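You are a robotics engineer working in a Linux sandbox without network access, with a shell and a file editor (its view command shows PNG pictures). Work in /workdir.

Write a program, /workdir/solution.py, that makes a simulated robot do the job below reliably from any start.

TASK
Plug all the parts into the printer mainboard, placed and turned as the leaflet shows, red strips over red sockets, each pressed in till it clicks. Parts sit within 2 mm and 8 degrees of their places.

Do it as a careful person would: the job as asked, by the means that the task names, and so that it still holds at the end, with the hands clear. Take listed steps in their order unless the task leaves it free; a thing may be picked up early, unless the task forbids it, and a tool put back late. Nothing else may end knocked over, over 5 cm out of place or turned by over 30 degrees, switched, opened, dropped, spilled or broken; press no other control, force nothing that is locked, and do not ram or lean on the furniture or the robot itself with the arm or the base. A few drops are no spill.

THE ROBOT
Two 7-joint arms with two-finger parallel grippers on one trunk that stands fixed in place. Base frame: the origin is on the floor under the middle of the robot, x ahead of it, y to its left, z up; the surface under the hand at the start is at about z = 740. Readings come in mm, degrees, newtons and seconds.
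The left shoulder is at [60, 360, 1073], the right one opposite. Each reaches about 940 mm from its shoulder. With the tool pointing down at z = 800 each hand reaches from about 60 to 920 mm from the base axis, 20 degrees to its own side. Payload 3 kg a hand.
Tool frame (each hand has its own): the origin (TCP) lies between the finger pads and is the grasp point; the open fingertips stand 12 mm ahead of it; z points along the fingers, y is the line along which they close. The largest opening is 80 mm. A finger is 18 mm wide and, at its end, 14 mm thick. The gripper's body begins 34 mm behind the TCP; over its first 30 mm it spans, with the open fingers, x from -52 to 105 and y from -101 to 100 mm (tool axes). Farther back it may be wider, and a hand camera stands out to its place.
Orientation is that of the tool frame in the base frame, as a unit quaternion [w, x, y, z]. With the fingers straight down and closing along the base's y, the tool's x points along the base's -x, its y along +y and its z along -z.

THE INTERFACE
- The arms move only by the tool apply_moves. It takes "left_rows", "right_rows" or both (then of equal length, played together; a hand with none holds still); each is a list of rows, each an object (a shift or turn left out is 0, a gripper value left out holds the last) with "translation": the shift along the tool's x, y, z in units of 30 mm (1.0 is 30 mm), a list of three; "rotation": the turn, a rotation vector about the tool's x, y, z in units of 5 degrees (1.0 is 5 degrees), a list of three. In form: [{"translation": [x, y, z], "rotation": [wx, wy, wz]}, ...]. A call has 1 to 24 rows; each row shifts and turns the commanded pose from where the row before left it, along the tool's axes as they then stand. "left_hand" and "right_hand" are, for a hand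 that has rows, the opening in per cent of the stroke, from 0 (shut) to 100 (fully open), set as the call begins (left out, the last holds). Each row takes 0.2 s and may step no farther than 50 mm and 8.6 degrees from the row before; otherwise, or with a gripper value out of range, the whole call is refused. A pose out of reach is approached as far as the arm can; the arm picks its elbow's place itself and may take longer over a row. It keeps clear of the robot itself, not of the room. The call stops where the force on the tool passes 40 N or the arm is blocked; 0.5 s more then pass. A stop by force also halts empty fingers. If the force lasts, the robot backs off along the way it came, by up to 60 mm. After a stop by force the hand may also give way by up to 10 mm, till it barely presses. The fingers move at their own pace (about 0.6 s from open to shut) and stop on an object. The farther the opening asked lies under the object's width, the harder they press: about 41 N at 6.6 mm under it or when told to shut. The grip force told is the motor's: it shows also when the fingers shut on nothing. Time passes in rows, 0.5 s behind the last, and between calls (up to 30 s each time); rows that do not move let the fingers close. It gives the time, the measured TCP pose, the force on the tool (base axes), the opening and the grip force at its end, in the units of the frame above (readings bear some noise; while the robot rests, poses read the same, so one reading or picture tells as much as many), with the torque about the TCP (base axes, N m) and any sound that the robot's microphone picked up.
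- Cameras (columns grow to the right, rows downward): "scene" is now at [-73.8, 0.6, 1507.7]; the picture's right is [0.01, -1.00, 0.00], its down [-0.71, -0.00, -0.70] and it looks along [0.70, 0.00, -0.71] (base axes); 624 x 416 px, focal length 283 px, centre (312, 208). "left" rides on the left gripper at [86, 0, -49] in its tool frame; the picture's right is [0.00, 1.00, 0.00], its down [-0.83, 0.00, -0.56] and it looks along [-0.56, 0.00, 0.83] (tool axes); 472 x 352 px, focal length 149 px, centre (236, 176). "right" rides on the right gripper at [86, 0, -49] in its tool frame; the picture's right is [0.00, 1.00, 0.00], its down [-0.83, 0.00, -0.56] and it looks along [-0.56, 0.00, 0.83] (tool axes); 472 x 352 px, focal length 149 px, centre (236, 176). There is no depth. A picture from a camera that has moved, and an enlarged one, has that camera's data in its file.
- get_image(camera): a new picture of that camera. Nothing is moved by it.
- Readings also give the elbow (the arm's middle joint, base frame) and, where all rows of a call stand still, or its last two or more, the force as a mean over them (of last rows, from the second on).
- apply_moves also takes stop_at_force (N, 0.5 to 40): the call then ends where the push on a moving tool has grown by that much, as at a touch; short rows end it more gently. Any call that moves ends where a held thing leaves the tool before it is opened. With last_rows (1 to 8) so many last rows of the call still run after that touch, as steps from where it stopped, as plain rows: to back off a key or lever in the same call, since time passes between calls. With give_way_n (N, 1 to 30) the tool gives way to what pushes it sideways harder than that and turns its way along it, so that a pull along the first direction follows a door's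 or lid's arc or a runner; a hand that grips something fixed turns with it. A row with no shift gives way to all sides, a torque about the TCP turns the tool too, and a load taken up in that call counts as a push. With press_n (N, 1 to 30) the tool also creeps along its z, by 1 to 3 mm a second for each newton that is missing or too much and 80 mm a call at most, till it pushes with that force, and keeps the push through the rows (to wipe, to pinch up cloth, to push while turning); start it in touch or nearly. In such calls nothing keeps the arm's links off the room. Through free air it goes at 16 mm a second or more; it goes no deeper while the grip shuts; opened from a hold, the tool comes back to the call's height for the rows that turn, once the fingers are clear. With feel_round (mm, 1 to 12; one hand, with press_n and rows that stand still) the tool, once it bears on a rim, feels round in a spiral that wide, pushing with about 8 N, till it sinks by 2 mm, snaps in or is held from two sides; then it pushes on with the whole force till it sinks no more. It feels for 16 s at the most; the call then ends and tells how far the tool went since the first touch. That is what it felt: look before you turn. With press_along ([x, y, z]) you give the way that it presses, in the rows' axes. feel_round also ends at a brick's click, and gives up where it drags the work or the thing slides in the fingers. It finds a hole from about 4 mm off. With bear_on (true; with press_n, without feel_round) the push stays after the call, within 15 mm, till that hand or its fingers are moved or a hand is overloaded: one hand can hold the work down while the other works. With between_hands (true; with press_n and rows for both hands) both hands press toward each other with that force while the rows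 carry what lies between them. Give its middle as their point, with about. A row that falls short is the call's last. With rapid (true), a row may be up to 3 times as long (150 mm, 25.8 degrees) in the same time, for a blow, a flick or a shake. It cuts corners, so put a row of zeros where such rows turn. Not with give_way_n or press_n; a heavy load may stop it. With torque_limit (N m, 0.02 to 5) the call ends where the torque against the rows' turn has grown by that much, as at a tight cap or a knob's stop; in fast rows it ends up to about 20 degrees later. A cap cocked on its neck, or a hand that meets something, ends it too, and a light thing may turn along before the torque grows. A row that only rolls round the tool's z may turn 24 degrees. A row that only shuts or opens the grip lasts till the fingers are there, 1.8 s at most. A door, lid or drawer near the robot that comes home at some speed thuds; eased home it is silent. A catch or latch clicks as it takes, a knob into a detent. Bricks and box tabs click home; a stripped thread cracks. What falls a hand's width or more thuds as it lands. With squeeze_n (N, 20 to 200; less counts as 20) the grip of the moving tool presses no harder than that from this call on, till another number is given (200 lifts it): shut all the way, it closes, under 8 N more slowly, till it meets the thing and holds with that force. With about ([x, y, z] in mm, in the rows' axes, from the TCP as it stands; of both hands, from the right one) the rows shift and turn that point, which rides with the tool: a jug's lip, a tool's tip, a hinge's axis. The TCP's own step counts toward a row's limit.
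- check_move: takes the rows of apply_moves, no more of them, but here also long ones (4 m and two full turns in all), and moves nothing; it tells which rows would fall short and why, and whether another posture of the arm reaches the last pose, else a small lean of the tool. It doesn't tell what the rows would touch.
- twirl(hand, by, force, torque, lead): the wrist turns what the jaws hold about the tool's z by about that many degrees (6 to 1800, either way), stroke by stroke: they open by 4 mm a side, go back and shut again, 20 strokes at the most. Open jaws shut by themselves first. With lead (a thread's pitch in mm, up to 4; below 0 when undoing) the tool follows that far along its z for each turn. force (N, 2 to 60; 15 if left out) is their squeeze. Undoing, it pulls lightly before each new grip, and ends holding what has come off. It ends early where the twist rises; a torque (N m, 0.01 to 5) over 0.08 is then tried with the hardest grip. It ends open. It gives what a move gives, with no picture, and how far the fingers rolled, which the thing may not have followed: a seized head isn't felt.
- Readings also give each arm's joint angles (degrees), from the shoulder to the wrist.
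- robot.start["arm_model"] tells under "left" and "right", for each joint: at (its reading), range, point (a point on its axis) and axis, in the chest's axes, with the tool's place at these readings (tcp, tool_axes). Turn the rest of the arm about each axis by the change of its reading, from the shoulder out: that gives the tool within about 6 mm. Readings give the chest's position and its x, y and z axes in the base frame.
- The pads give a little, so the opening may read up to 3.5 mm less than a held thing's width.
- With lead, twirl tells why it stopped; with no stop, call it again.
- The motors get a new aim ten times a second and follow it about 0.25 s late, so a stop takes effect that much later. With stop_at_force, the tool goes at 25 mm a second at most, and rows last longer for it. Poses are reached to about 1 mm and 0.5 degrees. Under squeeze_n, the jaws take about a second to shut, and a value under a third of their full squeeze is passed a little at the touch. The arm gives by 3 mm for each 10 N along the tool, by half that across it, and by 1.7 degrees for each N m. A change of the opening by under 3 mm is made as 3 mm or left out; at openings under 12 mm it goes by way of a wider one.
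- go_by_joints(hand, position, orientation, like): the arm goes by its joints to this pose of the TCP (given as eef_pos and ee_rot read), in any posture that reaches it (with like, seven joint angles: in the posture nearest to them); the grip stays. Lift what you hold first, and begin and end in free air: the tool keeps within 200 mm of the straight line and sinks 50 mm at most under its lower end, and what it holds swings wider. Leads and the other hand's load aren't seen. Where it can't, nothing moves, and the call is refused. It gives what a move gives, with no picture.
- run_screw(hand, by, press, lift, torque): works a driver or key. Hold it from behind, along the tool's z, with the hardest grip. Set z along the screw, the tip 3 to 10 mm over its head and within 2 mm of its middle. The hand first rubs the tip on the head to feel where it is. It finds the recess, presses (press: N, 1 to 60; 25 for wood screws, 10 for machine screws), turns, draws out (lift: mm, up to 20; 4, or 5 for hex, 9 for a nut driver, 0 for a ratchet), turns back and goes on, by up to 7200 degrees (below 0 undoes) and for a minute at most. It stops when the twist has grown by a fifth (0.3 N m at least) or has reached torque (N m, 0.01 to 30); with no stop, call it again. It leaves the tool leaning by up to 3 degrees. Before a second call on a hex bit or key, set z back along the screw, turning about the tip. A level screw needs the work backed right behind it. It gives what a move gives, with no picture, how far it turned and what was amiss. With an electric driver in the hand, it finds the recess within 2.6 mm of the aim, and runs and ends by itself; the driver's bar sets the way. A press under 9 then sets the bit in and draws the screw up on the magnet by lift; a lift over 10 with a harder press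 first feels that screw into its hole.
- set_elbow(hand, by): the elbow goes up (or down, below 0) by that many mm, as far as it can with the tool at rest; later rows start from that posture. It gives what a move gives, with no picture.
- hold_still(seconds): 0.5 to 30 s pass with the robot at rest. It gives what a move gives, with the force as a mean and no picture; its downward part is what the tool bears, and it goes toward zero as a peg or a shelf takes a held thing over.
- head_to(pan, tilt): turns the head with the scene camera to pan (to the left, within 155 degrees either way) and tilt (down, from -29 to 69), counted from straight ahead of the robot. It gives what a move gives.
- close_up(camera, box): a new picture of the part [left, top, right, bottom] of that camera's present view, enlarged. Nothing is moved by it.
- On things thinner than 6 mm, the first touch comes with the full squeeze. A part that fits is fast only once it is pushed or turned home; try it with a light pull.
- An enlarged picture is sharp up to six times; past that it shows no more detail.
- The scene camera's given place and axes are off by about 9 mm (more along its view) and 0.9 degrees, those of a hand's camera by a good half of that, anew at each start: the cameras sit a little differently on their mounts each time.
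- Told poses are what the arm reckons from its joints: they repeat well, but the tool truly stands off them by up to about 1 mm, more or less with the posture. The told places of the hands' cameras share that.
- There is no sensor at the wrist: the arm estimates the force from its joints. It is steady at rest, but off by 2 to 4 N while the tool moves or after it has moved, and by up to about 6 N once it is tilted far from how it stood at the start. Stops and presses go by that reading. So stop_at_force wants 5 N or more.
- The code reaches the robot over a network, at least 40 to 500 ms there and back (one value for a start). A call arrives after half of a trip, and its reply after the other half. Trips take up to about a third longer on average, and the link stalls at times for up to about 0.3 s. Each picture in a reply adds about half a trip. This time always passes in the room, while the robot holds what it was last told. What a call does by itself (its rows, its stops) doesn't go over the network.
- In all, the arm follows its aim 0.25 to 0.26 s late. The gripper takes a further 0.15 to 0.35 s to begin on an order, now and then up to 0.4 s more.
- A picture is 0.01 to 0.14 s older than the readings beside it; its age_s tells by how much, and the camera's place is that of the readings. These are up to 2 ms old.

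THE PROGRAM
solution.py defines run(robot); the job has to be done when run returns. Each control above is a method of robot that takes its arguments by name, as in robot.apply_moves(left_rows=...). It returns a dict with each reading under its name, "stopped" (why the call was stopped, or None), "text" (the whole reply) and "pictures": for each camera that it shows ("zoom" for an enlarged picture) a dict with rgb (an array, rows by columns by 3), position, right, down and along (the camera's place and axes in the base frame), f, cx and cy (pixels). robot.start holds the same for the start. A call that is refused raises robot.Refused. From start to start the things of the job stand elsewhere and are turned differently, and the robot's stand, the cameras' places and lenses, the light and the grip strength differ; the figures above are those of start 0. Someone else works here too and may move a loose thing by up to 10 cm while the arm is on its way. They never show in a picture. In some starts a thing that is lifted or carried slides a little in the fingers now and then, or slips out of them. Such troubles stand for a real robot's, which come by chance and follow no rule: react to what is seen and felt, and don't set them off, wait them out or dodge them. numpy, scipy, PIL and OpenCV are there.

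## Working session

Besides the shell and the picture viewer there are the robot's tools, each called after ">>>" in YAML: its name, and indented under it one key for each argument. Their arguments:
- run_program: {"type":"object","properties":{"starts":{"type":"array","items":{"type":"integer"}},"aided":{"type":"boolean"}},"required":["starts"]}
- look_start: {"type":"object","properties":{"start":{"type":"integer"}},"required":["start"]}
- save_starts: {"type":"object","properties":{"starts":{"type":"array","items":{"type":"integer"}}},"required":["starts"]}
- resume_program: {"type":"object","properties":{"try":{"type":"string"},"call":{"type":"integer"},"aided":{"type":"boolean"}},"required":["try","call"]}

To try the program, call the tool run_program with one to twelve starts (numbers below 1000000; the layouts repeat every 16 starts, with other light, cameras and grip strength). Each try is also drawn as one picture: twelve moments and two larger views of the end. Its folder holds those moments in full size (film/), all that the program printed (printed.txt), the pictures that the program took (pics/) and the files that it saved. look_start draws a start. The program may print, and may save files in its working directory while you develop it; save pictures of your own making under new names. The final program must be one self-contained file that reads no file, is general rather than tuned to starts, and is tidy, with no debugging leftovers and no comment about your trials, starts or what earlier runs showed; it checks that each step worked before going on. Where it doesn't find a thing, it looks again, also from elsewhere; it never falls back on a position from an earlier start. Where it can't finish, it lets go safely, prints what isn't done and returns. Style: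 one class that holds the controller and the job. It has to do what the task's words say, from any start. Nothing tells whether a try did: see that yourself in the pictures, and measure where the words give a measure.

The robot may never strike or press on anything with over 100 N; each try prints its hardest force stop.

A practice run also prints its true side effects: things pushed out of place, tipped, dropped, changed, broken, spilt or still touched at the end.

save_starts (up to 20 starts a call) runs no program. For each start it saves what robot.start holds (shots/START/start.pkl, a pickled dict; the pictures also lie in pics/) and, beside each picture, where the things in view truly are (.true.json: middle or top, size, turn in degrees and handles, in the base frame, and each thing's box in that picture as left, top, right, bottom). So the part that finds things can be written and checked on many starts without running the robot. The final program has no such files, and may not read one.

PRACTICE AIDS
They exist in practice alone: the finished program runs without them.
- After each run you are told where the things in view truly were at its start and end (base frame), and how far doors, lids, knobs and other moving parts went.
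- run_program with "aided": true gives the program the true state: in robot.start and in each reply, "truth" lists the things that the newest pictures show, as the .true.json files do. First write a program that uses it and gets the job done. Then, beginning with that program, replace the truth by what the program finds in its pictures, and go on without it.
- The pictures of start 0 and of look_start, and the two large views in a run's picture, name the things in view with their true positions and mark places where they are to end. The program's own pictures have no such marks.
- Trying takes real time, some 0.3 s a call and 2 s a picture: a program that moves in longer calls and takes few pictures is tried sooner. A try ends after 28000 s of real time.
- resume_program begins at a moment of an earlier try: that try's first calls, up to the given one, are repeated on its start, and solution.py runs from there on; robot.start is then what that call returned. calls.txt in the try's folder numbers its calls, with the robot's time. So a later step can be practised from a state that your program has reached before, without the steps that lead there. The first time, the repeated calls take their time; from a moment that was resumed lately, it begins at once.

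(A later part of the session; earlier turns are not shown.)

>>> run_program:
  starts: [76,77,70,71,72,73,74,75,78,79,80,81]

```text
start 76: the program ran to its end; ended at 2408 s after 1494 calls; force stops 0; side effects: none; picture: runs/017_start76/film.png
truly, at the start (base frame, mm): printer mainboard middle [619.0, 164.0, 752.0], turned -91.0 degrees; stepper driver middle [873.0, -82.0, 747.0], turned 163.0 degrees; stepper driver middle [713.0, -90.0, 757.0], turned 90.0 degrees; stepper driver middle [490.0, 10.0, 747.0], turned -151.0 degrees; stepper driver middle [823.0, -151.0, 747.0], turned 73.0 degrees; stepper driver middle [637.0, -90.0, 757.0], turned -90.0 degrees; wireless module middle [560.0, -64.0, 747.0], turned -148.0 degrees; heater relay middle [522.0, 485.0, 748.0], turned -142.0 degrees; memory card middle [635.0, 328.0, 760.0], turned -90.0 degrees; terminal block middle [538.0, 376.0, 746.0], turned 65.0 degrees; terminal block middle [565.0, 499.0, 746.0], turned -89.0 degrees; blade fuse middle [732.0, 562.0, 742.0], turned -92.0 degrees; blade fuse middle [677.0, 421.0, 756.0], turned -90.0 degrees; blade fuse middle [748.0, 296.0, 751.0], turned -136.0 degrees; driver tray middle [675.0, -90.0, 746.0], turned -90.0 degrees; fuse tray middle [675.0, 390.0, 748.0], turned -90.0 degrees
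truly, at the end (base frame, mm): printer mainboard middle [617.0, 166.0, 752.0], turned -91.0 degrees; stepper driver middle [650.0, 92.0, 766.0], turned -91.0 degrees; stepper driver middle [651.0, 207.0, 766.0], turned -91.0 degrees; stepper driver middle [651.0, 179.0, 766.0], turned -91.0 degrees; stepper driver middle [650.0, 121.0, 766.0], turned -91.0 degrees; wireless module middle [590.0, 98.0, 761.0], turned -91.0 degrees; heater relay middle [611.0, 168.0, 765.0], turned -91.0 degrees; memory card middle [573.0, 136.0, 768.0], turned -90.0 degrees; terminal block middle [616.0, 241.0, 766.0], turned 89.0 degrees; terminal block middle [652.0, 240.0, 766.0], turned 89.0 degrees; blade fuse middle [577.0, 174.0, 764.0], turned 90.0 degrees; fuse tray middle [676.0, 391.0, 748.0], turned -89.0 degrees
All parts are plugged in.

start 77: the program did not end by itself; ended at 117 s after 68 calls; force stops 0; side effects: none; picture: runs/017_start77/film.png
truly, at the start (base frame, mm): printer mainboard middle [600.0, 0.0, 752.0], turned -90.0 degrees; stepper driver middle [694.0, -110.0, 747.0], turned -124.0 degrees; stepper driver middle [663.0, -240.0, 757.0], turned 90.0 degrees; stepper driver middle [466.0, -61.0, 747.0], turned 65.0 degrees; stepper driver middle [731.0, -307.0, 747.0], turned 96.0 degrees; stepper driver middle [587.0, -240.0, 757.0], turned -90.0 degrees; wireless module middle [545.0, -330.0, 749.0], turned 20.0 degrees; heater relay middle [561.0, 132.0, 748.0], turned -25.0 degrees; memory card middle [583.0, 180.0, 760.0], turned -94.0 degrees; terminal block middle [606.0, 125.0, 746.0], turned -86.0 degrees; terminal block middle [722.0, 242.0, 750.0], turned 43.0 degrees; blade fuse middle [428.0, 271.0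, 742.0], turned 158.0 degrees; blade fuse middle [631.0, 270.0, 756.0], turned -94.0 degrees; blade fuse middle [566.0, 337.0, 751.0], turned 176.0 degrees; fuse tray middle [627.0, 239.0, 748.0], turned -94.0 degrees; driver tray middle [625.0, -240.0, 746.0], turned -90.0 degrees
truly, at the end (base frame, mm): printer mainboard middle [600.0, 0.0, 752.0], turned -90.0 degrees; stepper driver middle [694.0, -110.0, 747.0], turned -124.0 degrees; stepper driver middle [663.0, -240.0, 757.0], turned 90.0 degrees; stepper driver middle [466.0, -61.0, 747.0], turned 65.0 degrees; stepper driver middle [731.0, -307.0, 747.0], turned 96.0 degrees; wireless module middle [545.0, -330.0, 749.0], turned 20.0 degrees; heater relay middle [561.0, 132.0, 748.0], turned -25.0 degrees; memory card middle [583.0, 180.0, 760.0], turned -94.0 degrees; terminal block middle [606.0, 125.0, 746.0], turned -86.0 degrees; terminal block middle [722.0, 242.0, 750.0], turned 43.0 degrees; blade fuse middle [428.0, 271.0, 742.0], turned 158.0 degrees; blade fuse middle [631.0, 270.0, 756.0], turned -94.0 degrees; blade fuse middle [566.0, 337.0, 751.0], turned 176.0 degrees; fuse tray middle [627.0, 239.0, 748.0], turned -94.0 degrees; driver tray middle [625.0, -240.0, 746.0], turned -90.0 degrees; leaflet middle [889.0, 9.0, 873.0], turned -79.0 degrees

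start 70: the program ran to its end; ended at 5009 s after 2827 calls; force stops 0; side effects: none; picture: runs/017_start70/film.png
truly, at the start (base frame, mm): printer mainboard middle [632.0, 38.0, 752.0], turned -89.0 degrees; stepper driver middle [811.0, -313.0, 747.0], turned -88.0 degrees; stepper driver middle [713.0, -190.0, 757.0], turned 90.0 degrees; stepper driver middle [485.0, -197.0, 747.0], turned 173.0 degrees; stepper driver middle [683.0, -267.0, 751.0], turned 24.0 degrees; stepper driver middle [637.0, -190.0, 757.0], turned -90.0 degrees; wireless module middle [432.0, 35.0, 747.0], turned -176.0 degrees; heater relay middle [661.0, 164.0, 748.0], turned -5.0 degrees; memory card middle [635.0, 228.0, 760.0], turned -90.0 degrees; terminal block middle [913.0, 317.0, 746.0], turned -119.0 degrees; terminal block middle [734.0, 477.0, 746.0], turned -13.0 degrees; blade fuse middle [484.0, 233.0, 742.0], turned -91.0 degrees; blade fuse middle [677.0, 321.0, 756.0], turned -90.0 degrees; blade fuse middle [466.0, 161.0, 742.0], turned 77.0 degrees; fuse tray middle [675.0, 290.0, 748.0], turned -90.0 degrees; driver tray middle [675.0, -190.0, 746.0], turned -90.0 degrees
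truly, at the end (base frame, mm): printer mainboard middle [632.0, 39.0, 752.0], turned -89.0 degrees; stepper driver middle [811.0, -313.0, 747.0], turned -88.0 degrees; stepper driver middle [641.0, 60.0, 762.0], turned 11.0 degrees; stepper driver middle [441.0, 50.0, 751.0], turned 0.0 degrees; stepper driver middle [683.0, -267.0, 751.0], turned 24.0 degrees; stepper driver middle [665.0, 81.0, 766.0], turned -89.0 degrees; wireless module middle [608.0, -30.0, 761.0], turned -89.0 degrees; heater relay middle [627.0, 40.0, 765.0], turned -89.0 degrees; memory card middle [589.0, 7.0, 768.0], turned -89.0 degrees; terminal block middle [629.0, 113.0, 766.0], turned 91.0 degrees; terminal block middle [665.0, 114.0, 766.0], turned 91.0 degrees; blade fuse middle [591.0, 113.0, 764.0], turned 92.0 degrees; blade fuse middle [592.0, 78.0, 764.0], turned -89.0 degrees; blade fuse middle [592.0, 44.0, 764.0], turned 90.0 degrees; fuse tray middle [675.0, 290.0, 748.0], turned -90.0 degrees; driver tray middle [675.0, -190.0, 746.0], turned -90.0 degrees
Not plugged in: stepper driver, stepper driver, stepper driver, stepper driver.

start 71: the program ran to its end; ended at 1303 s after 989 calls; force stops 0; side effects: none; picture: runs/017_start71/film.png
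truly, at the start (base frame, mm): printer mainboard middle [601.0, 28.0, 752.0], turned -86.0 degrees; stepper driver middle [600.0, -105.0, 751.0], turned 8.0 degrees; stepper driver middle [663.0, -190.0, 757.0], turned 90.0 degrees; stepper driver middle [732.0, -11.0, 747.0], turned 95.0 degrees; stepper driver middle [479.0, -15.0, 747.0], turned -30.0 degrees; stepper driver middle [587.0, -190.0, 757.0], turned -90.0 degrees; wireless module middle [482.0, -178.0, 747.0], turned 130.0 degrees; heater relay middle [748.0, 273.0, 748.0], turned 118.0 degrees; memory card middle [585.0, 228.0, 760.0], turned -90.0 degrees; terminal block middle [616.0, 366.0, 750.0], turned -109.0 degrees; terminal block middle [685.0, 322.0, 750.0], turned -56.0 degrees; blade fuse middle [729.0, 142.0, 742.0], turned -105.0 degrees; blade fuse middle [627.0, 321.0, 756.0], turned -90.0 degrees; blade fuse middle [688.0, 188.0, 750.0], turned -36.0 degrees; fuse tray middle [625.0, 290.0, 748.0], turned -90.0 degrees; driver tray middle [625.0, -190.0, 746.0], turned -90.0 degrees
truly, at the end (base frame, mm): printer mainboard middle [600.0, 30.0, 752.0], turned -86.0 degrees; stepper driver middle [637.0, -13.0, 766.0], turned -86.0 degrees; stepper driver middle [633.0, 45.0, 766.0], turned -86.0 degrees; stepper driver middle [639.0, -42.0, 766.0], turned -86.0 degrees; stepper driver middle [635.0, 16.0, 766.0], turned -86.0 degrees; stepper driver middle [632.0, 74.0, 766.0], turned -86.0 degrees; wireless module middle [579.0, -40.0, 761.0], turned -86.0 degrees; heater relay middle [594.0, 31.0, 765.0], turned -86.0 degrees; memory card middle [559.0, -3.0, 768.0], turned -86.0 degrees; terminal block middle [629.0, 107.0, 766.0], turned -86.0 degrees; terminal block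 middle [593.0, 104.0, 766.0], turned -86.0 degrees; blade fuse middle [556.0, 102.0, 764.0], turned -86.0 degrees; blade fuse middle [558.0, 68.0, 764.0], turned -86.0 degrees; blade fuse middle [560.0, 34.0, 764.0], turned 95.0 degrees; fuse tray middle [629.0, 284.0, 748.0], turned -89.0 degrees; driver tray middle [625.0, -189.0, 746.0], turned -90.0 degrees
All parts are plugged in.

start 72: the program ran to its end; ended at 1759 s after 971 calls; force stops 0; side effects: none; picture: runs/017_start72/film.png
truly, at the start (base frame, mm): printer mainboard middle [642.0, -3.0, 752.0], turned -91.0 degrees; stepper driver middle [526.0, -344.0, 747.0], turned 151.0 degrees; stepper driver middle [713.0, -240.0, 757.0], turned 90.0 degrees; stepper driver middle [812.0, -314.0, 747.0], turned -119.0 degrees; stepper driver middle [611.0, -281.0, 752.0], turned -43.0 degrees; stepper driver middle [637.0, -240.0, 757.0], turned -90.0 degrees; wireless module middle [668.0, -414.0, 747.0], turned 56.0 degrees; heater relay middle [742.0, 300.0, 753.0], turned 161.0 degrees; memory card middle [635.0, 178.0, 760.0], turned -90.0 degrees; terminal block middle [574.0, 392.0, 746.0], turned 43.0 degrees; terminal block middle [827.0, 337.0, 746.0], turned -134.0 degrees; blade fuse middle [565.0, 283.0, 742.0], turned -90.0 degrees; blade fuse middle [677.0, 271.0, 756.0], turned -90.0 degrees; blade fuse middle [750.0, 53.0, 742.0], turned -56.0 degrees; fuse tray middle [675.0, 240.0, 748.0], turned -90.0 degrees; driver tray middle [675.0, -240.0, 746.0], turned -90.0 degrees
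truly, at the end (base frame, mm): printer mainboard middle [642.0, -1.0, 752.0], turned -91.0 degrees; stepper driver middle [677.0, 11.0, 766.0], turned -91.0 degrees; stepper driver middle [674.0, -76.0, 766.0], turned -91.0 degrees; stepper driver middle [675.0, -47.0, 766.0], turned -91.0 degrees; stepper driver middle [677.0, 40.0, 766.0], turned -91.0 degrees; wireless module middle [615.0, -68.0, 761.0], turned -91.0 degrees; heater relay middle [637.0, 1.0, 765.0], turned 89.0 degrees; memory card middle [597.0, -30.0, 768.0], turned -92.0 degrees; terminal block middle [678.0, 73.0, 766.0], turned 89.0 degrees; terminal block middle [642.0, 74.0, 766.0], turned 89.0 degrees; blade fuse middle [604.0, 75.0, 764.0], turned 89.0 degrees; blade fuse middle [603.0, 41.0, 764.0], turned -93.0 degrees; blade fuse middle [602.0, 7.0, 764.0], turned 90.0 degrees; driver tray middle [676.0, -240.0, 746.0], turned -90.0 degrees; fuse tray middle [676.0, 240.0, 748.0], turned -90.0 degrees
All parts are plugged in.

start 73: the program ran to its end; ended at 1298 s after 964 calls; force stops 0; side effects: none; picture: runs/017_start73/film.png
truly, at the start (base frame, mm): printer mainboard middle [596.0, -11.0, 752.0], turned -81.0 degrees; stepper driver middle [704.0, -398.0, 747.0], turned 163.0 degrees; stepper driver middle [662.0, -243.0, 757.0], turned 88.0 degrees; stepper driver middle [708.0, -56.0, 747.0], turned 128.0 degrees; stepper driver middle [424.0, 44.0, 747.0], turned -131.0 degrees; stepper driver middle [586.0, -240.0, 757.0], turned -92.0 degrees; wireless module middle [873.0, -265.0, 747.0], turned -83.0 degrees; heater relay middle [674.0, 275.0, 752.0], turned 63.0 degrees; memory card middle [585.0, 178.0, 760.0], turned -90.0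 degrees; terminal block middle [411.0, 184.0, 746.0], turned -147.0 degrees; terminal block middle [777.0, 252.0, 746.0], turned 124.0 degrees; blade fuse middle [533.0, 391.0, 742.0], turned 144.0 degrees; blade fuse middle [627.0, 271.0, 756.0], turned -90.0 degrees; blade fuse middle [736.0, 144.0, 742.0], turned 33.0 degrees; driver tray middle [624.0, -242.0, 746.0], turned -92.0 degrees; fuse tray middle [625.0, 240.0, 748.0], turned -90.0 degrees
truly, at the end (base frame, mm): printer mainboard middle [595.0, -9.0, 752.0], turned -81.0 degrees; stepper driver middle [636.0, -48.0, 766.0], turned -81.0 degrees; stepper driver middle [627.0, 9.0, 766.0], turned -81.0 degrees; stepper driver middle [640.0, -77.0, 766.0], turned -81.0 degrees; stepper driver middle [631.0, -20.0, 766.0], turned -81.0 degrees; stepper driver middle [622.0, 38.0, 766.0], turned -81.0 degrees; wireless module middle [580.0, -80.0, 761.0], turned -81.0 degrees; heater relay middle [589.0, -8.0, 765.0], turned 99.0 degrees; memory card middle [556.0, -46.0, 769.0], turned -82.0 degrees; terminal block middle [617.0, 70.0, 766.0], turned 99.0 degrees; terminal block middle [582.0, 65.0, 766.0], turned -81.0 degrees; blade fuse middle [544.0, 59.0, 764.0], turned -82.0 degrees; blade fuse middle [555.0, -8.0, 764.0], turned -81.0 degrees; driver tray middle [624.0, -242.0, 746.0], turned -92.0 degrees; fuse tray middle [625.0, 240.0, 748.0], turned -90.0 degrees
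All parts are plugged in.

start 74: the program ran to its end; ended at 1773 s after 1188 calls; force stops 0; side effects: none; picture: runs/017_start74/film.png
truly, at the start (base frame, mm): printer mainboard middle [698.0, 42.0, 752.0], turned -94.0 degrees; stepper driver middle [583.0, -66.0, 747.0], turned -121.0 degrees; stepper driver middle [763.0, -190.0, 757.0], turned 90.0 degrees; stepper driver middle [727.0, -246.0, 751.0], turned -69.0 degrees; stepper driver middle [824.0, 118.0, 747.0], turned 170.0 degrees; stepper driver middle [687.0, -190.0, 757.0], turned -90.0 degrees; wireless module middle [804.0, -42.0, 747.0], turned -109.0 degrees; heater relay middle [778.0, 260.0, 752.0], turned -100.0 degrees; memory card middle [685.0, 228.0, 760.0], turned -90.0 degrees; terminal block middle [727.0, 463.0, 746.0], turned 4.0 degrees; terminal block middle [716.0, 362.0, 750.0], turned -83.0 degrees; blade fuse middle [530.0, 416.0, 742.0], turned 151.0 degrees; blade fuse middle [727.0, 321.0, 756.0], turned -90.0 degrees; blade fuse middle [618.0, 411.0, 742.0], turned -143.0 degrees; fuse tray middle [725.0, 290.0, 748.0], turned -90.0 degrees; driver tray middle [725.0, -190.0, 746.0], turned -90.0 degrees
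truly, at the end (base frame, mm): printer mainboard middle [702.0, 46.0, 752.0], turned -93.0 degrees; stepper driver middle [732.0, -30.0, 766.0], turned -93.0 degrees; stepper driver middle [734.0, -1.0, 766.0], turned -93.0 degrees; stepper driver middle [738.0, 86.0, 766.0], turned -93.0 degrees; stepper driver middle [737.0, 57.0, 766.0], turned -93.0 degrees; stepper driver middle [735.0, 28.0, 766.0], turned -93.0 degrees; wireless module middle [673.0, -21.0, 761.0], turned -93.0 degrees; heater relay middle [696.0, 48.0, 765.0], turned 87.0 degrees; memory card middle [657.0, 18.0, 768.0], turned -93.0 degrees; terminal block middle [853.0, 27.0, 746.0], turned 60.0 degrees; terminal block middle [704.0, 121.0, 766.0], turned -93.0 degrees; blade fuse middle [666.0, 123.0, 764.0], turned -93.0 degrees; blade fuse middle [664.0, 88.0, 764.0], turned -94.0 degrees; blade fuse middle [663.0, 55.0, 764.0], turned 88.0 degrees; fuse tray middle [726.0, 285.0, 748.0], turned -90.0 degrees; driver tray middle [725.0, -190.0, 746.0], turned -90.0 degrees
All parts are plugged in.

start 75: the program ran to its end; ended at 1486 s after 1077 calls; force stops 0; side effects: none; picture: runs/017_start75/film.png
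truly, at the start (base frame, mm): printer mainboard middle [696.0, 76.0, 752.0], turned -87.0 degrees; stepper driver middle [540.0, 18.0, 747.0], turned 172.0 degrees; stepper driver middle [763.0, -140.0, 757.0], turned 90.0 degrees; stepper driver middle [790.0, -60.0, 751.0], turned 1.0 degrees; stepper driver middle [523.0, -178.0, 747.0], turned -143.0 degrees; stepper driver middle [687.0, -140.0, 757.0], turned -90.0 degrees; wireless module middle [804.0, -264.0, 747.0], turned 149.0 degrees; heater relay middle [813.0, 59.0, 748.0], turned 73.0 degrees; memory card middle [685.0, 278.0, 760.0], turned -90.0 degrees; terminal block middle [597.0, 295.0, 746.0], turned 42.0 degrees; terminal block middle [564.0, 439.0, 746.0], turned -148.0 degrees; blade fuse middle [730.0, 223.0, 742.0], turned -25.0 degrees; blade fuse middle [727.0, 371.0, 756.0], turned -90.0 degrees; blade fuse middle [821.0, 252.0, 742.0], turned 89.0 degrees; fuse tray middle [725.0, 340.0, 748.0], turned -90.0 degrees; driver tray middle [725.0, -140.0, 746.0], turned -90.0 degrees
truly, at the end (base frame, mm): printer mainboard middle [696.0, 76.0, 752.0], turned -88.0 degrees; stepper driver middle [729.0, 119.0, 766.0], turned -87.0 degrees; stepper driver middle [732.0, 32.0, 766.0], turned -88.0 degrees; stepper driver middle [731.0, 61.0, 766.0], turned -87.0 degrees; stepper driver middle [733.0, 3.0, 766.0], turned -88.0 degrees; wireless module middle [673.0, 7.0, 761.0], turned -87.0 degrees; heater relay middle [691.0, 77.0, 765.0], turned -88.0 degrees; memory card middle [654.0, 44.0, 768.0], turned -88.0 degrees; terminal block middle [691.0, 151.0, 766.0], turned 92.0 degrees; terminal block middle [727.0, 152.0, 766.0], turned 92.0 degrees; blade fuse middle [653.0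, 149.0, 764.0], turned 91.0 degrees; blade fuse middle [655.0, 115.0, 764.0], turned 92.0 degrees; blade fuse middle [656.0, 81.0, 764.0], turned 93.0 degrees; fuse tray middle [725.0, 340.0, 748.0], turned -90.0 degrees
All parts are plugged in.

start 78: the program ran to its end; ended at 1814 s after 1020 calls; force stops 0; side effects: none; picture: runs/017_start78/film.png
truly, at the start (base frame, mm): printer mainboard middle [600.0, 50.0, 752.0], turned -90.0 degrees; stepper driver middle [729.0, 100.0, 747.0], turned -152.0 degrees; stepper driver middle [663.0, -190.0, 757.0], turned 90.0 degrees; stepper driver middle [583.0, -342.0, 747.0], turned 29.0 degrees; stepper driver middle [789.0, -188.0, 747.0], turned 98.0 degrees; stepper driver middle [587.0, -190.0, 757.0], turned -90.0 degrees; wireless module middle [475.0, -51.0, 747.0], turned 102.0 degrees; heater relay middle [462.0, 188.0, 748.0], turned -106.0 degrees; memory card middle [585.0, 228.0, 760.0], turned -90.0 degrees; terminal block middle [624.0, 245.0, 750.0], turned -54.0 degrees; terminal block middle [612.0, 173.0, 746.0], turned 86.0 degrees; blade fuse middle [643.0, 487.0, 742.0], turned 34.0 degrees; blade fuse middle [627.0, 321.0, 756.0], turned -90.0 degrees; blade fuse middle [810.0, 334.0, 742.0], turned 24.0 degrees; driver tray middle [625.0, -190.0, 746.0], turned -90.0 degrees; fuse tray middle [625.0, 290.0, 748.0], turned -90.0 degrees
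truly, at the end (base frame, mm): printer mainboard middle [599.0, 50.0, 752.0], turned -90.0 degrees; stepper driver middle [633.0, -24.0, 766.0], turned -90.0 degrees; stepper driver middle [633.0, 63.0, 766.0], turned -90.0 degrees; stepper driver middle [633.0, 5.0, 766.0], turned -90.0 degrees; stepper driver middle [633.0, 92.0, 766.0], turned -90.0 degrees; wireless module middle [573.0, -18.0, 761.0], turned -90.0 degrees; heater relay middle [593.0, 52.0, 765.0], turned -90.0 degrees; memory card middle [555.0, 20.0, 769.0], turned -90.0 degrees; terminal block middle [633.0, 125.0, 766.0], turned -90.0 degrees; terminal block middle [597.0, 125.0, 766.0], turned -90.0 degrees; blade fuse middle [559.0, 126.0, 764.0], turned 90.0 degrees; blade fuse middle [559.0, 91.0, 764.0], turned -91.0 degrees; blade fuse middle [559.0, 58.0, 764.0], turned 91.0 degrees; fuse tray middle [629.0, 287.0, 748.0], turned -89.0 degrees; driver tray middle [625.0, -190.0, 746.0], turned -90.0 degrees
All parts are plugged in.

start 79: the simulator could not run this start; take another

start 80: the program did not end by itself; ended at 91 s after 56 calls; force stops 0; side effects: none; picture: runs/017_start80/film.png
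truly, at the start (base frame, mm): printer mainboard middle [682.0, 38.0, 752.0], turned -89.0 degrees; stepper driver middle [775.0, -149.0, 747.0], turned 168.0 degrees; stepper driver middle [713.0, -190.0, 757.0], turned 90.0 degrees; stepper driver middle [795.0, -100.0, 747.0], turned 29.0 degrees; stepper driver middle [546.0, -113.0, 747.0], turned 28.0 degrees; stepper driver middle [637.0, -190.0, 757.0], turned -90.0 degrees; wireless module middle [677.0, -254.0, 751.0], turned 99.0 degrees; heater relay middle [723.0, 154.0, 748.0], turned -102.0 degrees; memory card middle [620.0, 211.0, 760.0], turned -92.0 degrees; terminal block middle [606.0, 323.0, 750.0], turned 151.0 degrees; terminal block middle [571.0, 199.0, 750.0], turned -107.0 degrees; blade fuse middle [578.0, -32.0, 742.0], turned -20.0 degrees; blade fuse middle [666.0, 302.0, 756.0], turned -93.0 degrees; blade fuse middle [650.0, 212.0, 746.0], turned 152.0 degrees; driver tray middle [675.0, -190.0, 746.0], turned -90.0 degrees; fuse tray middle [662.0, 272.0, 748.0], turned -92.0 degrees
truly, at the end (base frame, mm): printer mainboard middle [682.0, 38.0, 752.0], turned -89.0 degrees; stepper driver middle [775.0, -149.0, 747.0], turned 168.0 degrees; stepper driver middle [713.0, -190.0, 757.0], turned 90.0 degrees; stepper driver middle [795.0, -100.0, 747.0], turned 29.0 degrees; stepper driver middle [546.0, -113.0, 747.0], turned 28.0 degrees; stepper driver middle [637.0, -190.0, 757.0], turned -90.0 degrees; wireless module middle [677.0, -254.0, 751.0], turned 99.0 degrees; heater relay middle [723.0, 154.0, 748.0], turned -102.0 degrees; memory card middle [620.0, 211.0, 760.0], turned -92.0 degrees; terminal block middle [606.0, 323.0, 750.0], turned 151.0 degrees; terminal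 block middle [571.0, 199.0, 750.0], turned -107.0 degrees; blade fuse middle [578.0, -32.0, 742.0], turned -20.0 degrees; blade fuse middle [650.0, 212.0, 746.0], turned 152.0 degrees; fuse tray middle [662.0, 272.0, 748.0], turned -92.0 degrees; leaflet middle [933.0, 79.0, 873.0], turned -90.0 degrees; driver tray middle [675.0, -190.0, 746.0], turned -90.0 degrees

start 81: the program ran to its end; ended at 1805 s after 1007 calls; force stops 0; side effects: none; picture: runs/017_start81/film.png
truly, at the start (base frame, mm): printer mainboard middle [600.0, 50.0, 752.0], turned -90.0 degrees; stepper driver middle [721.0, 103.0, 747.0], turned 90.0 degrees; stepper driver middle [663.0, -190.0, 757.0], turned 90.0 degrees; stepper driver middle [486.0, -58.0, 747.0], turned 129.0 degrees; stepper driver middle [712.0, -37.0, 747.0], turned 125.0 degrees; stepper driver middle [587.0, -190.0, 757.0], turned -90.0 degrees; wireless module middle [652.0, -365.0, 747.0], turned 40.0 degrees; heater relay middle [759.0, 357.0, 748.0], turned -156.0 degrees; memory card middle [585.0, 228.0, 760.0], turned -90.0 degrees; terminal block middle [735.0, 172.0, 746.0], turned -101.0 degrees; terminal block middle [721.0, 439.0, 746.0], turned -87.0 degrees; blade fuse middle [487.0, 158.0, 742.0], turned 174.0 degrees; blade fuse middle [627.0, 321.0, 756.0], turned -90.0 degrees; blade fuse middle [465.0, 477.0, 742.0], turned 3.0 degrees; fuse tray middle [625.0, 290.0, 748.0], turned -90.0 degrees; driver tray middle [625.0, -190.0, 746.0], turned -90.0 degrees
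truly, at the end (base frame, mm): printer mainboard middle [599.0, 52.0, 752.0], turned -90.0 degrees; stepper driver middle [633.0, -22.0, 766.0], turned -90.0 degrees; stepper driver middle [633.0, 65.0, 766.0], turned -90.0 degrees; stepper driver middle [633.0, 36.0, 766.0], turned -90.0 degrees; stepper driver middle [633.0, 7.0, 766.0], turned -90.0 degrees; stepper driver middle [633.0, 94.0, 766.0], turned -90.0 degrees; wireless module middle [574.0, -16.0, 761.0], turned -90.0 degrees; heater relay middle [594.0, 54.0, 765.0], turned -90.0 degrees; memory card middle [555.0, 22.0, 769.0], turned -90.0 degrees; terminal block middle [597.0, 127.0, 766.0], turned -90.0 degrees; terminal block middle [633.0, 127.0, 766.0], turned -91.0 degrees; blade fuse middle [559.0, 127.0, 764.0], turned 89.0 degrees; blade fuse middle [559.0, 93.0, 764.0], turned -90.0 degrees; blade fuse middle [559.0, 60.0, 764.0], turned 91.0 degrees; fuse tray middle [625.0, 290.0, 748.0], turned -90.0 degrees; driver tray middle [625.0, -190.0, 746.0], turned -90.0 degrees
All parts are plugged in.
```

```bash
cd /workdir; ls -la runs/017_start77 runs/017_start80 | head -30; tail -5 runs/017_start77/calls.txt | cut -c1-250; cat runs/017_start77/printed.txt | tail -5; tail -3 runs/017_start80/calls.txt | cut -c1-250; cat runs/017_start80/printed.txt | tail; free -m; df -h /workdir | tail -1; du -sh runs
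```

```text
runs/017_start77:
total 1832
drwxr-xr-x  4 agent agent    4096 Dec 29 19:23 .
drwxr-xr-x 75 agent agent    4096 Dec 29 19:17 ..
-rw-r--r--  1 agent agent    1390 Jan  1  1970 calls.txt
drwxr-xr-x  2 agent agent    4096 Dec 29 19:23 film
-rw-r--r--  1 agent agent 1748112 Jan  1  1970 film.png
drwxr-xr-x  2 agent agent    4096 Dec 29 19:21 pics
-rw-r--r--  1 agent agent       0 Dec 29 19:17 printed.txt
-rw-r--r--  1 agent agent  103591 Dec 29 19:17 solution.py

runs/017_start80:
total 1848
drwxr-xr-x  4 agent agent    4096 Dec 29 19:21 .
drwxr-xr-x 75 agent agent    4096 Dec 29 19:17 ..
-rw-r--r--  1 agent agent    1136 Jan  1  1970 calls.txt
drwxr-xr-x  2 agent agent    4096 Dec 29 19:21 film
-rw-r--r--  1 agent agent 1762223 Jan  1  1970 film.png
drwxr-xr-x  2 agent agent    4096 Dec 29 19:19 pics
-rw-r--r--  1 agent agent       0 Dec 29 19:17 printed.txt
-rw-r--r--  1 agent agent  103591 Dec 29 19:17 solution.py
64 104.8 s close_up
65 113.0 s apply_moves
66 113.3 s close_up
67 116.7 s apply_moves
68 117.0 s close_up
54 87.8 s close_up
55 90.7 s apply_moves
56 90.9 s close_up
               total        used        free      shared  buff/cache   available
Mem:            3984         392        3108          13         724        3592
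Swap:              0           0           0
/dev/vda        252G   13G   70G  15% /
8.6G	runs
```

```bash
cd /workdir; python3 dev/brief.py runs/017_start74 | cut -c1-200 | head -40; python3 dev/brief.py runs/017_start70 | cut -c1-200 | head -70
```

```text
100/186s stepp [ 686 -189 757] right 16.00 plug (T -0.08) OK[-0.18 0. -0.17] 
149/243s stepp [ 762 -189 757] right 15.67 plug (T 0.42) OK[-0.02 -0.05 -0.15] 
198/307s stepp [582 -66 747] left 11.10 2 pass plug (T 0.43) OK[-0.27 -0.01 -0.05] 
263/399s stepp [ 727 -246. 751] right 10.25 pass plug (T 0.03) OK[ 0.41 -0.13 -0.14] 
336/502s stepp [823 117 747] left 4.99 28 pass plug (T -0.22) OK[-0.11 -0.05 -0.13] 
404/597s wirel [803 -42 746] right 4 34.0 put 
436/663s wirel [489 -50 746] right 12.24 plug (T 0.27) OK[-0.46 0.18 0.14] 
483/720s heate [777 260 751] left 11.42 2 pass plug (T 1.03) OK[ 0.05 -0.16 0.28] 
551/814s termi [716 361 750] left 4 28.42 put 
582/869s termi [490 51 746] right 11.19 pass plug 
 626 !! terminal block Run the terminal block met something over its socket 
651/990s termi [727 462 746] left 4 32.09 put 
 666 !! terminal block Run a move was stopped: stopped in row 14 (left hand): the held thing left 
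691/1066s termi [618 241 750] right 9.59 2 pass plug (T 0.05) OK[ 0.05 -0.16 -0.03] 
765/1169s termi [718 105 758] left 4 28.42 put 
796/1223s termi [489 54 746] right 11.17 pass plug (T 0.12) OK[ 0.17 -0.02 -0.03] 
870/1320s yello [529 415 742] left 8.39 26 pass plug (T -0.18) OK[ 0.23 -0.09 0.02] 
938/1446s blue [726 320 755] left 16.00 1 plug (T 0.04) OK[0.18 0.03 0.05] 
991/1508s red [618 410 742] left 4 27.33 put 
1017/1555s red [488 51 742] left 8.42 26 pass plug (T -0.28) OK[0.29 0.15 0.02] 
1089/1649s memor [684 227 759] left 16.00 1 plug (T 0.36) OK[ 0.06 2.2 -0.01] press (F -0.57) OK[0.2 0.47 0. ]

101/229s stepp [ 636 -189 757] right 16.00 plug (T 0.24) OK[-0.35 -0. -0.25] 
149/294s stepp [ 712 -189 757] right 15.57 plug 
 165 !! stepper driver Run a move was stopped: stopped in row 24 (right hand): the held thing left 
188/378s stepp [ 484 -196 747] right 11.50 pass plug put 
247/489s stepp [440 150 751] left 16.00 2 put 
276/538s stepp [439 150 751] left 16.00 2 put 
303/584s stepp [439 150 751] left 16.00 2 put 
333/635s stepp [439 150 751] left 16.00 2 put 
362/683s stepp [439 150 751] left 16.00 2 put 
388/729s stepp [439 149 751] left 16.00 2 put 
418/781s stepp [439 149 751] left 16.00 2 put 
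447/831s stepp [439 150 751] left 16.00 2 put 
476/880s stepp [439 149 751] left 16.00 2 put 
503/927s stepp [439 150 751] left 16.00 2 put 
532/978s stepp [439 149 751] left 16.00 2 put 
561/1027s stepp [439 149 751] left 16.00 2 put 
590/1077s stepp [440 150 751] left 16.00 2 put 
614/1120s stepp [439 149 751] left 16.00 2 put 
642/1167s stepp [439 149 751] left 16.00 2 put 
670/1216s stepp [440 150 751] left 16.00 2 put 
699/1269s stepp [440 149 751] left 16.00 2 put 
726/1316s stepp [440 149 751] left 16.00 2 put 
754/1364s stepp [439 150 751] left 16.00 2 put 
783/1526s stepp [440 150 751] left 16.00 2 put 
811/1574s stepp [439 149 751] left 16.00 2 put 
838/1620s stepp [439 149 751] left 16.00 2 put 
866/1667s stepp [439 149 751] left 16.00 2 put 
894/1718s stepp [439 149 751] left 16.00 2 put 
920/1763s stepp [440 150 751] left 16.00 2 put 
949/1812s stepp [439 149 751] left 16.00 2 put 
977/1861s stepp [439 150. 751] left 16.00 2 put 
1003/1905s stepp [439 149 751] left 16.00 2 put 
1032/1956s stepp [441 150 751] left 16.00 2 put 
1061/2006s stepp [439 149 751] left 16.00 2 put 
1089/2054s stepp [439 149 751] left 16.00 2 put 
1114/2098s stepp [438 149 751] left 16.00 2 put 
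1143/2148s stepp [439 150 751] left 16.00 2 put 
1172/2196s stepp [440 150 751] left 16.00 2 put 
1199/2243s stepp [439 150. 751] left 16.00 2 put 
1224/2287s stepp [441 149 751] left 16.00 2 put 
1244/2322s wirel [431 35 746] left 12.24 4 plug (T 0.38) OK[-0.03 0.03 0.04] 
1292/2388s heate [660 164 747] left 5.18 23 
 1307 !! heater relay Run a move was stopped: stopped in row 8 (left hand): the held thing left the 
1365/2522s heate [725 152 747] left 11.14 2 pass plug (T -0.21) OK[-0.21 -0.31 0.34] 
1432/2620s termi [733 477 746] left 11.50 2 pass plug (T 0.43) OK[-0.15 0.11 -0.02] 
1498/2718s termi [913 316 746] left 4 28.42 put 
1530/2781s termi [435 5 746] right 11.49 pass plug (T -0.06) OK[ 0.24 -0.12 0.04] 
1599/2880s yello [484 233 742] left 8.39 26 pass plug (T 0.17) OK[-0.21 0.01 0.02] 
1661/2974s blue [677 321 755] left 16.00 1 plug (T -0.12) OK[ 0.07 -0.28 0.03] 
1708/3039s red [465 161 742] left 4 27.33 put 
1740/3103s red [439 3 742] right 8.42 2 pass plug (T 0.25) OK[-0.11 -0.24 0.03] 
1802/3192s memor [634 228 759] left 16.00 1 plug (T -0.25) OK[-0.34 0.2 0. ] 
1850/3254s stepp [440 150 751] left 16.00 2 put 
1880/3308s stepp [439 50 751] left 16.00 2 put 
1906/3355s stepp [439 49 751] left 16.00 2 put 
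1931/3401s stepp [440 49 751] left 16.00 2 put 
1956/3446s stepp [440 49 751] left 16.00 2 put 
1984/3494s stepp [440 49 751] left 16.00 2 put 
2011/3542s stepp [440 49 751] left 16.00 2 put 
2038/3590s stepp [439 50 751] left 16.00 2 put 
2065/3639s stepp [440 50 751] left 16.00 2 put 
2093/3688s stepp [440 50 751] left 16.00 2 put 
2118/3735s stepp [439 48 751] left 16.00 2 put 
2147/3785s stepp [439 49 751] left 16.00 2 put 
2177/3838s stepp [440 50 751] left 16.00 2 put 
2207/3889s stepp [440 50 751] left 16.00 2 put 
2234/3937s stepp [440 49 751] left 16.00 2 put 
2265/3989s stepp [440 50 751] left 16.00 2 put 
2294/4039s stepp [439 50 751] left 16.00 2 put 
```

```bash
cd /workdir; dmesg 2>/dev/null | tail -5; ls -la --time-style=full-iso runs/017_start*/solution.py runs/017_start*/printed.txt 2>/dev/null| awk '{print $7,$9}' | head -30; python3 dev/brief.py runs/017_start74 735 870 | grep -v -E 'refit|elbow' | cut -c1-150 | head -70
```

```text
20:41:29.224658217 runs/017_start70/printed.txt
19:17:22.537707590 runs/017_start70/solution.py
19:49:41.768544642 runs/017_start71/printed.txt
19:17:37.923484693 runs/017_start71/solution.py
19:56:24.860559374 runs/017_start72/printed.txt
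19:17:37.547255765 runs/017_start72/solution.py
19:49:21.484543900 runs/017_start73/printed.txt
19:17:03.551225881 runs/017_start73/solution.py
19:55:37.768557653 runs/017_start74/printed.txt
19:17:03.377825432 runs/017_start74/solution.py
19:51:46.980549218 runs/017_start75/printed.txt
19:17:03.447482637 runs/017_start75/solution.py
20:04:32.512577198 runs/017_start76/printed.txt
19:17:38.042584815 runs/017_start76/solution.py
19:17:38.123544821 runs/017_start77/printed.txt
19:17:37.782558941 runs/017_start77/solution.py
19:56:33.916559705 runs/017_start78/printed.txt
19:17:04.014905034 runs/017_start78/solution.py
19:17:22.440406305 runs/017_start79/printed.txt
19:17:22.157483852 runs/017_start79/solution.py
19:17:22.476981773 runs/017_start80/printed.txt
19:17:22.202234580 runs/017_start80/solution.py
19:56:12.028558905 runs/017_start81/printed.txt
19:17:22.030139150 runs/017_start81/solution.py
[736 1139] side 0.56 [-0.74 -0.11 -0.19] [-0.12 0.02 0.18]
[736 1139] in hand 2 terminal block 0.61 11.90 [-0.84 0.06 0.71] [ 0. 0.09 -0.38] along 1.10
[740 1144] side 0.57 [-0.55 0.25 0.04] [-0.13 -0.03 0.29]
[740 1144] in hand 2 terminal block 0.65 11.90 [-0.28 -0.02 0.22] [ 0.06 -0.08 -0.03] along 0.36
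   push 10.8:0 9.8:0 7.3:-0 6.7:0 5.2:-0 3.5:-1 2.0:-0 1.4:2 1.4:4 1.4:8 1.2:10 1.2:12 1.1:14 1.1:16
[759 1164] REPLY snap 
[759 1164] pushed True 0.05 [-5.1 1.7 17.8]
[760 1165] ERROR terminal block [-0. 0.26 0.05] (0, 0)
[765 1169] again terminal block 0.74 72.59 [-0.17 -0.04 -0.03] [ 0.01 0.05 -0.03]
[765 1169] SEATED terminal block [ 0.05 -0.16 -0.03] [-0.06 0.01 -0.03]
[765 1169] PICK terminal block [718.27 105.77 758.56] left 4 28.42 [ 0. -14.7 9.23] [0. 0.98 0.21] [-0.21 0.02 -0.98]
[768 1178] again terminal block 0.67 109.28 [-0.32 -0.56 0.12] [-0.09 -0.13 -0.11]
[774 1188] approached [-0.31 0.54 -0.72]
[775 1188] again terminal block 0.63 72.97 [ 0.15 0.07 -0.27] [-0.15 -0.17 -0.13]
[777 1190] gripped 19.40 20.42 27.70 [ 0.9 -0.2 -0.7]
[779 1194] REPLY pop 
[780 1194] in hand 1 terminal block 0.63 19.40 [-0.21 0.05 0.25] [-0.86 -0.09 0.12] along 0.32
[780 1194] place [(11.1), (11.1), (11.1), (11.1), (11.1), (10.7), (-5.0), (11.1), (11.1), (11.1), (11.1), (11.1)]
[780 1194] PUT DOWN terminal block [490.15 58.78 762.46] [-0.02 0.21 -0.98]
[787 1209] approached [ 0.56 -0.46 -0.62]
[796 1223] inspect green [489.67 54.22 745.57] [('terminal block', (0.78), 347)]
[796 1223] -> terminal block [489.86 54.26 746.56] 90.00
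[796 1223] PICK terminal block [489.86 54.26 746.56] right 11.17 28.42 [-0. -5.94 -0.4 ] [0. 1. 0.] [ 0. -0. -1.]
[799 1232] again terminal block 0.72 392.03 [-0.02 -0.07 -0.01] [-0.3 0.02 0.42]
[805 1242] approached [ 0.14 0.49 -0.01]
[806 1242] again terminal block 0.69 358.03 [ 0.02 0.05 -0.07] [-0.07 0.07 0.02]
[808 1244] gripped 19.70 20.42 28.50 [-1.5 -0.5 0.4]
[811 1248] in hand 1 terminal block 0.53 19.70 [-0.07 0. 0.06] [ 0.02 -0.07 0. ] along 0.09
[811 1248] PASS terminal block right 0.00 [-0. 0.71 -0.71]
[814 1253] in hand 1 terminal block 0.51 19.70 [-0.09 -0.01 0.07] [ 0.04 -0.05 0.17] along 0.12
[816 1257] again terminal block 0.68 110.26 [ 0.1 -0.53 -0.72] [-0.04 -0.11 0. ]
[822 1267] approached [-0.4 0.63 -0.15]
[823 1267] again terminal block 0.57 127.40 [ 0.39 -0.46 -0.12] [-0.19 -0.19 -0.05]
[825 1270] gripped 12.20 13.12 28.60 [ 0.3 -0.3 -1.3]
[830 1278] in hand 1 terminal block 0.67 12.20 [0.25 0.1 0.08] [ 0. 0.69 -0.27] along -0.15
[830 1278] PLUG terminal block left 8 0 20
[835 1288] short [('right', ((14.537881355823764), (1.725660341618787)), [23.6, 25.7, 10.8, 117.3, -6.0, 17.2, -2.4])]
[837 1290] short [('right', ((14.537881355823764), (1.725660341618787)), [23.6, 25.7, 10.8, 117.3, -6.0, 17.2, -2.4])]
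[839 1292] short [('right', ((14.537881355823764), (1.725660341618787)), [23.6, 25.7, 10.8, 117.3, -6.0, 17.2, -2.4])]
[842 1292] side 0.58 [-0.4 0.2 0.28] [-0.14 -0.07 0.31]
[842 1292] in hand 2 terminal block 0.67 12.20 [ 0.74 -0.03 -0.58] [-0.19 -0.11 0.16] along -0.94
[846 1296] side 0.56 [0.05 0.31 0.2 ] [-0.18 -0.06 0.38]
[846 1296] in hand 2 terminal block 0.64 12.20 [-0.12 -0.06 -0.01] [-0.08 -0.41 0.38] along 0.09
   push 11.2:0 9.1:0 8.5:-0 6.5:0 5.4:0 3.3:0 2.5:-0 1.2:1 1.1:5 1.1:7 1.0:11 1.0:13 0.9:15 0.8:17
[864 1315] REPLY snap 
[864 1315] pushed True 0.12 [-3.6 2.3 18.5]
[865 1316] ERROR terminal block [-0.12 0.26 0.12] (0, 0)
[870 1320] again terminal block 0.76 63.12 [-0.03 -0.17 -0.03] [-0.15 -0.03 0.05]
[870 1320] SEATED terminal block [ 0.17 -0.02 -0.03] [ 0.04 -0.14 0.05]
[870 1320] PICK yellow fuse [529.92 415.82 742.38] left 8.39 26.70 [ -0. -10.84 -3.9 ] [0. 1. 0.] [ 0.02 0.04 -1. ]
```

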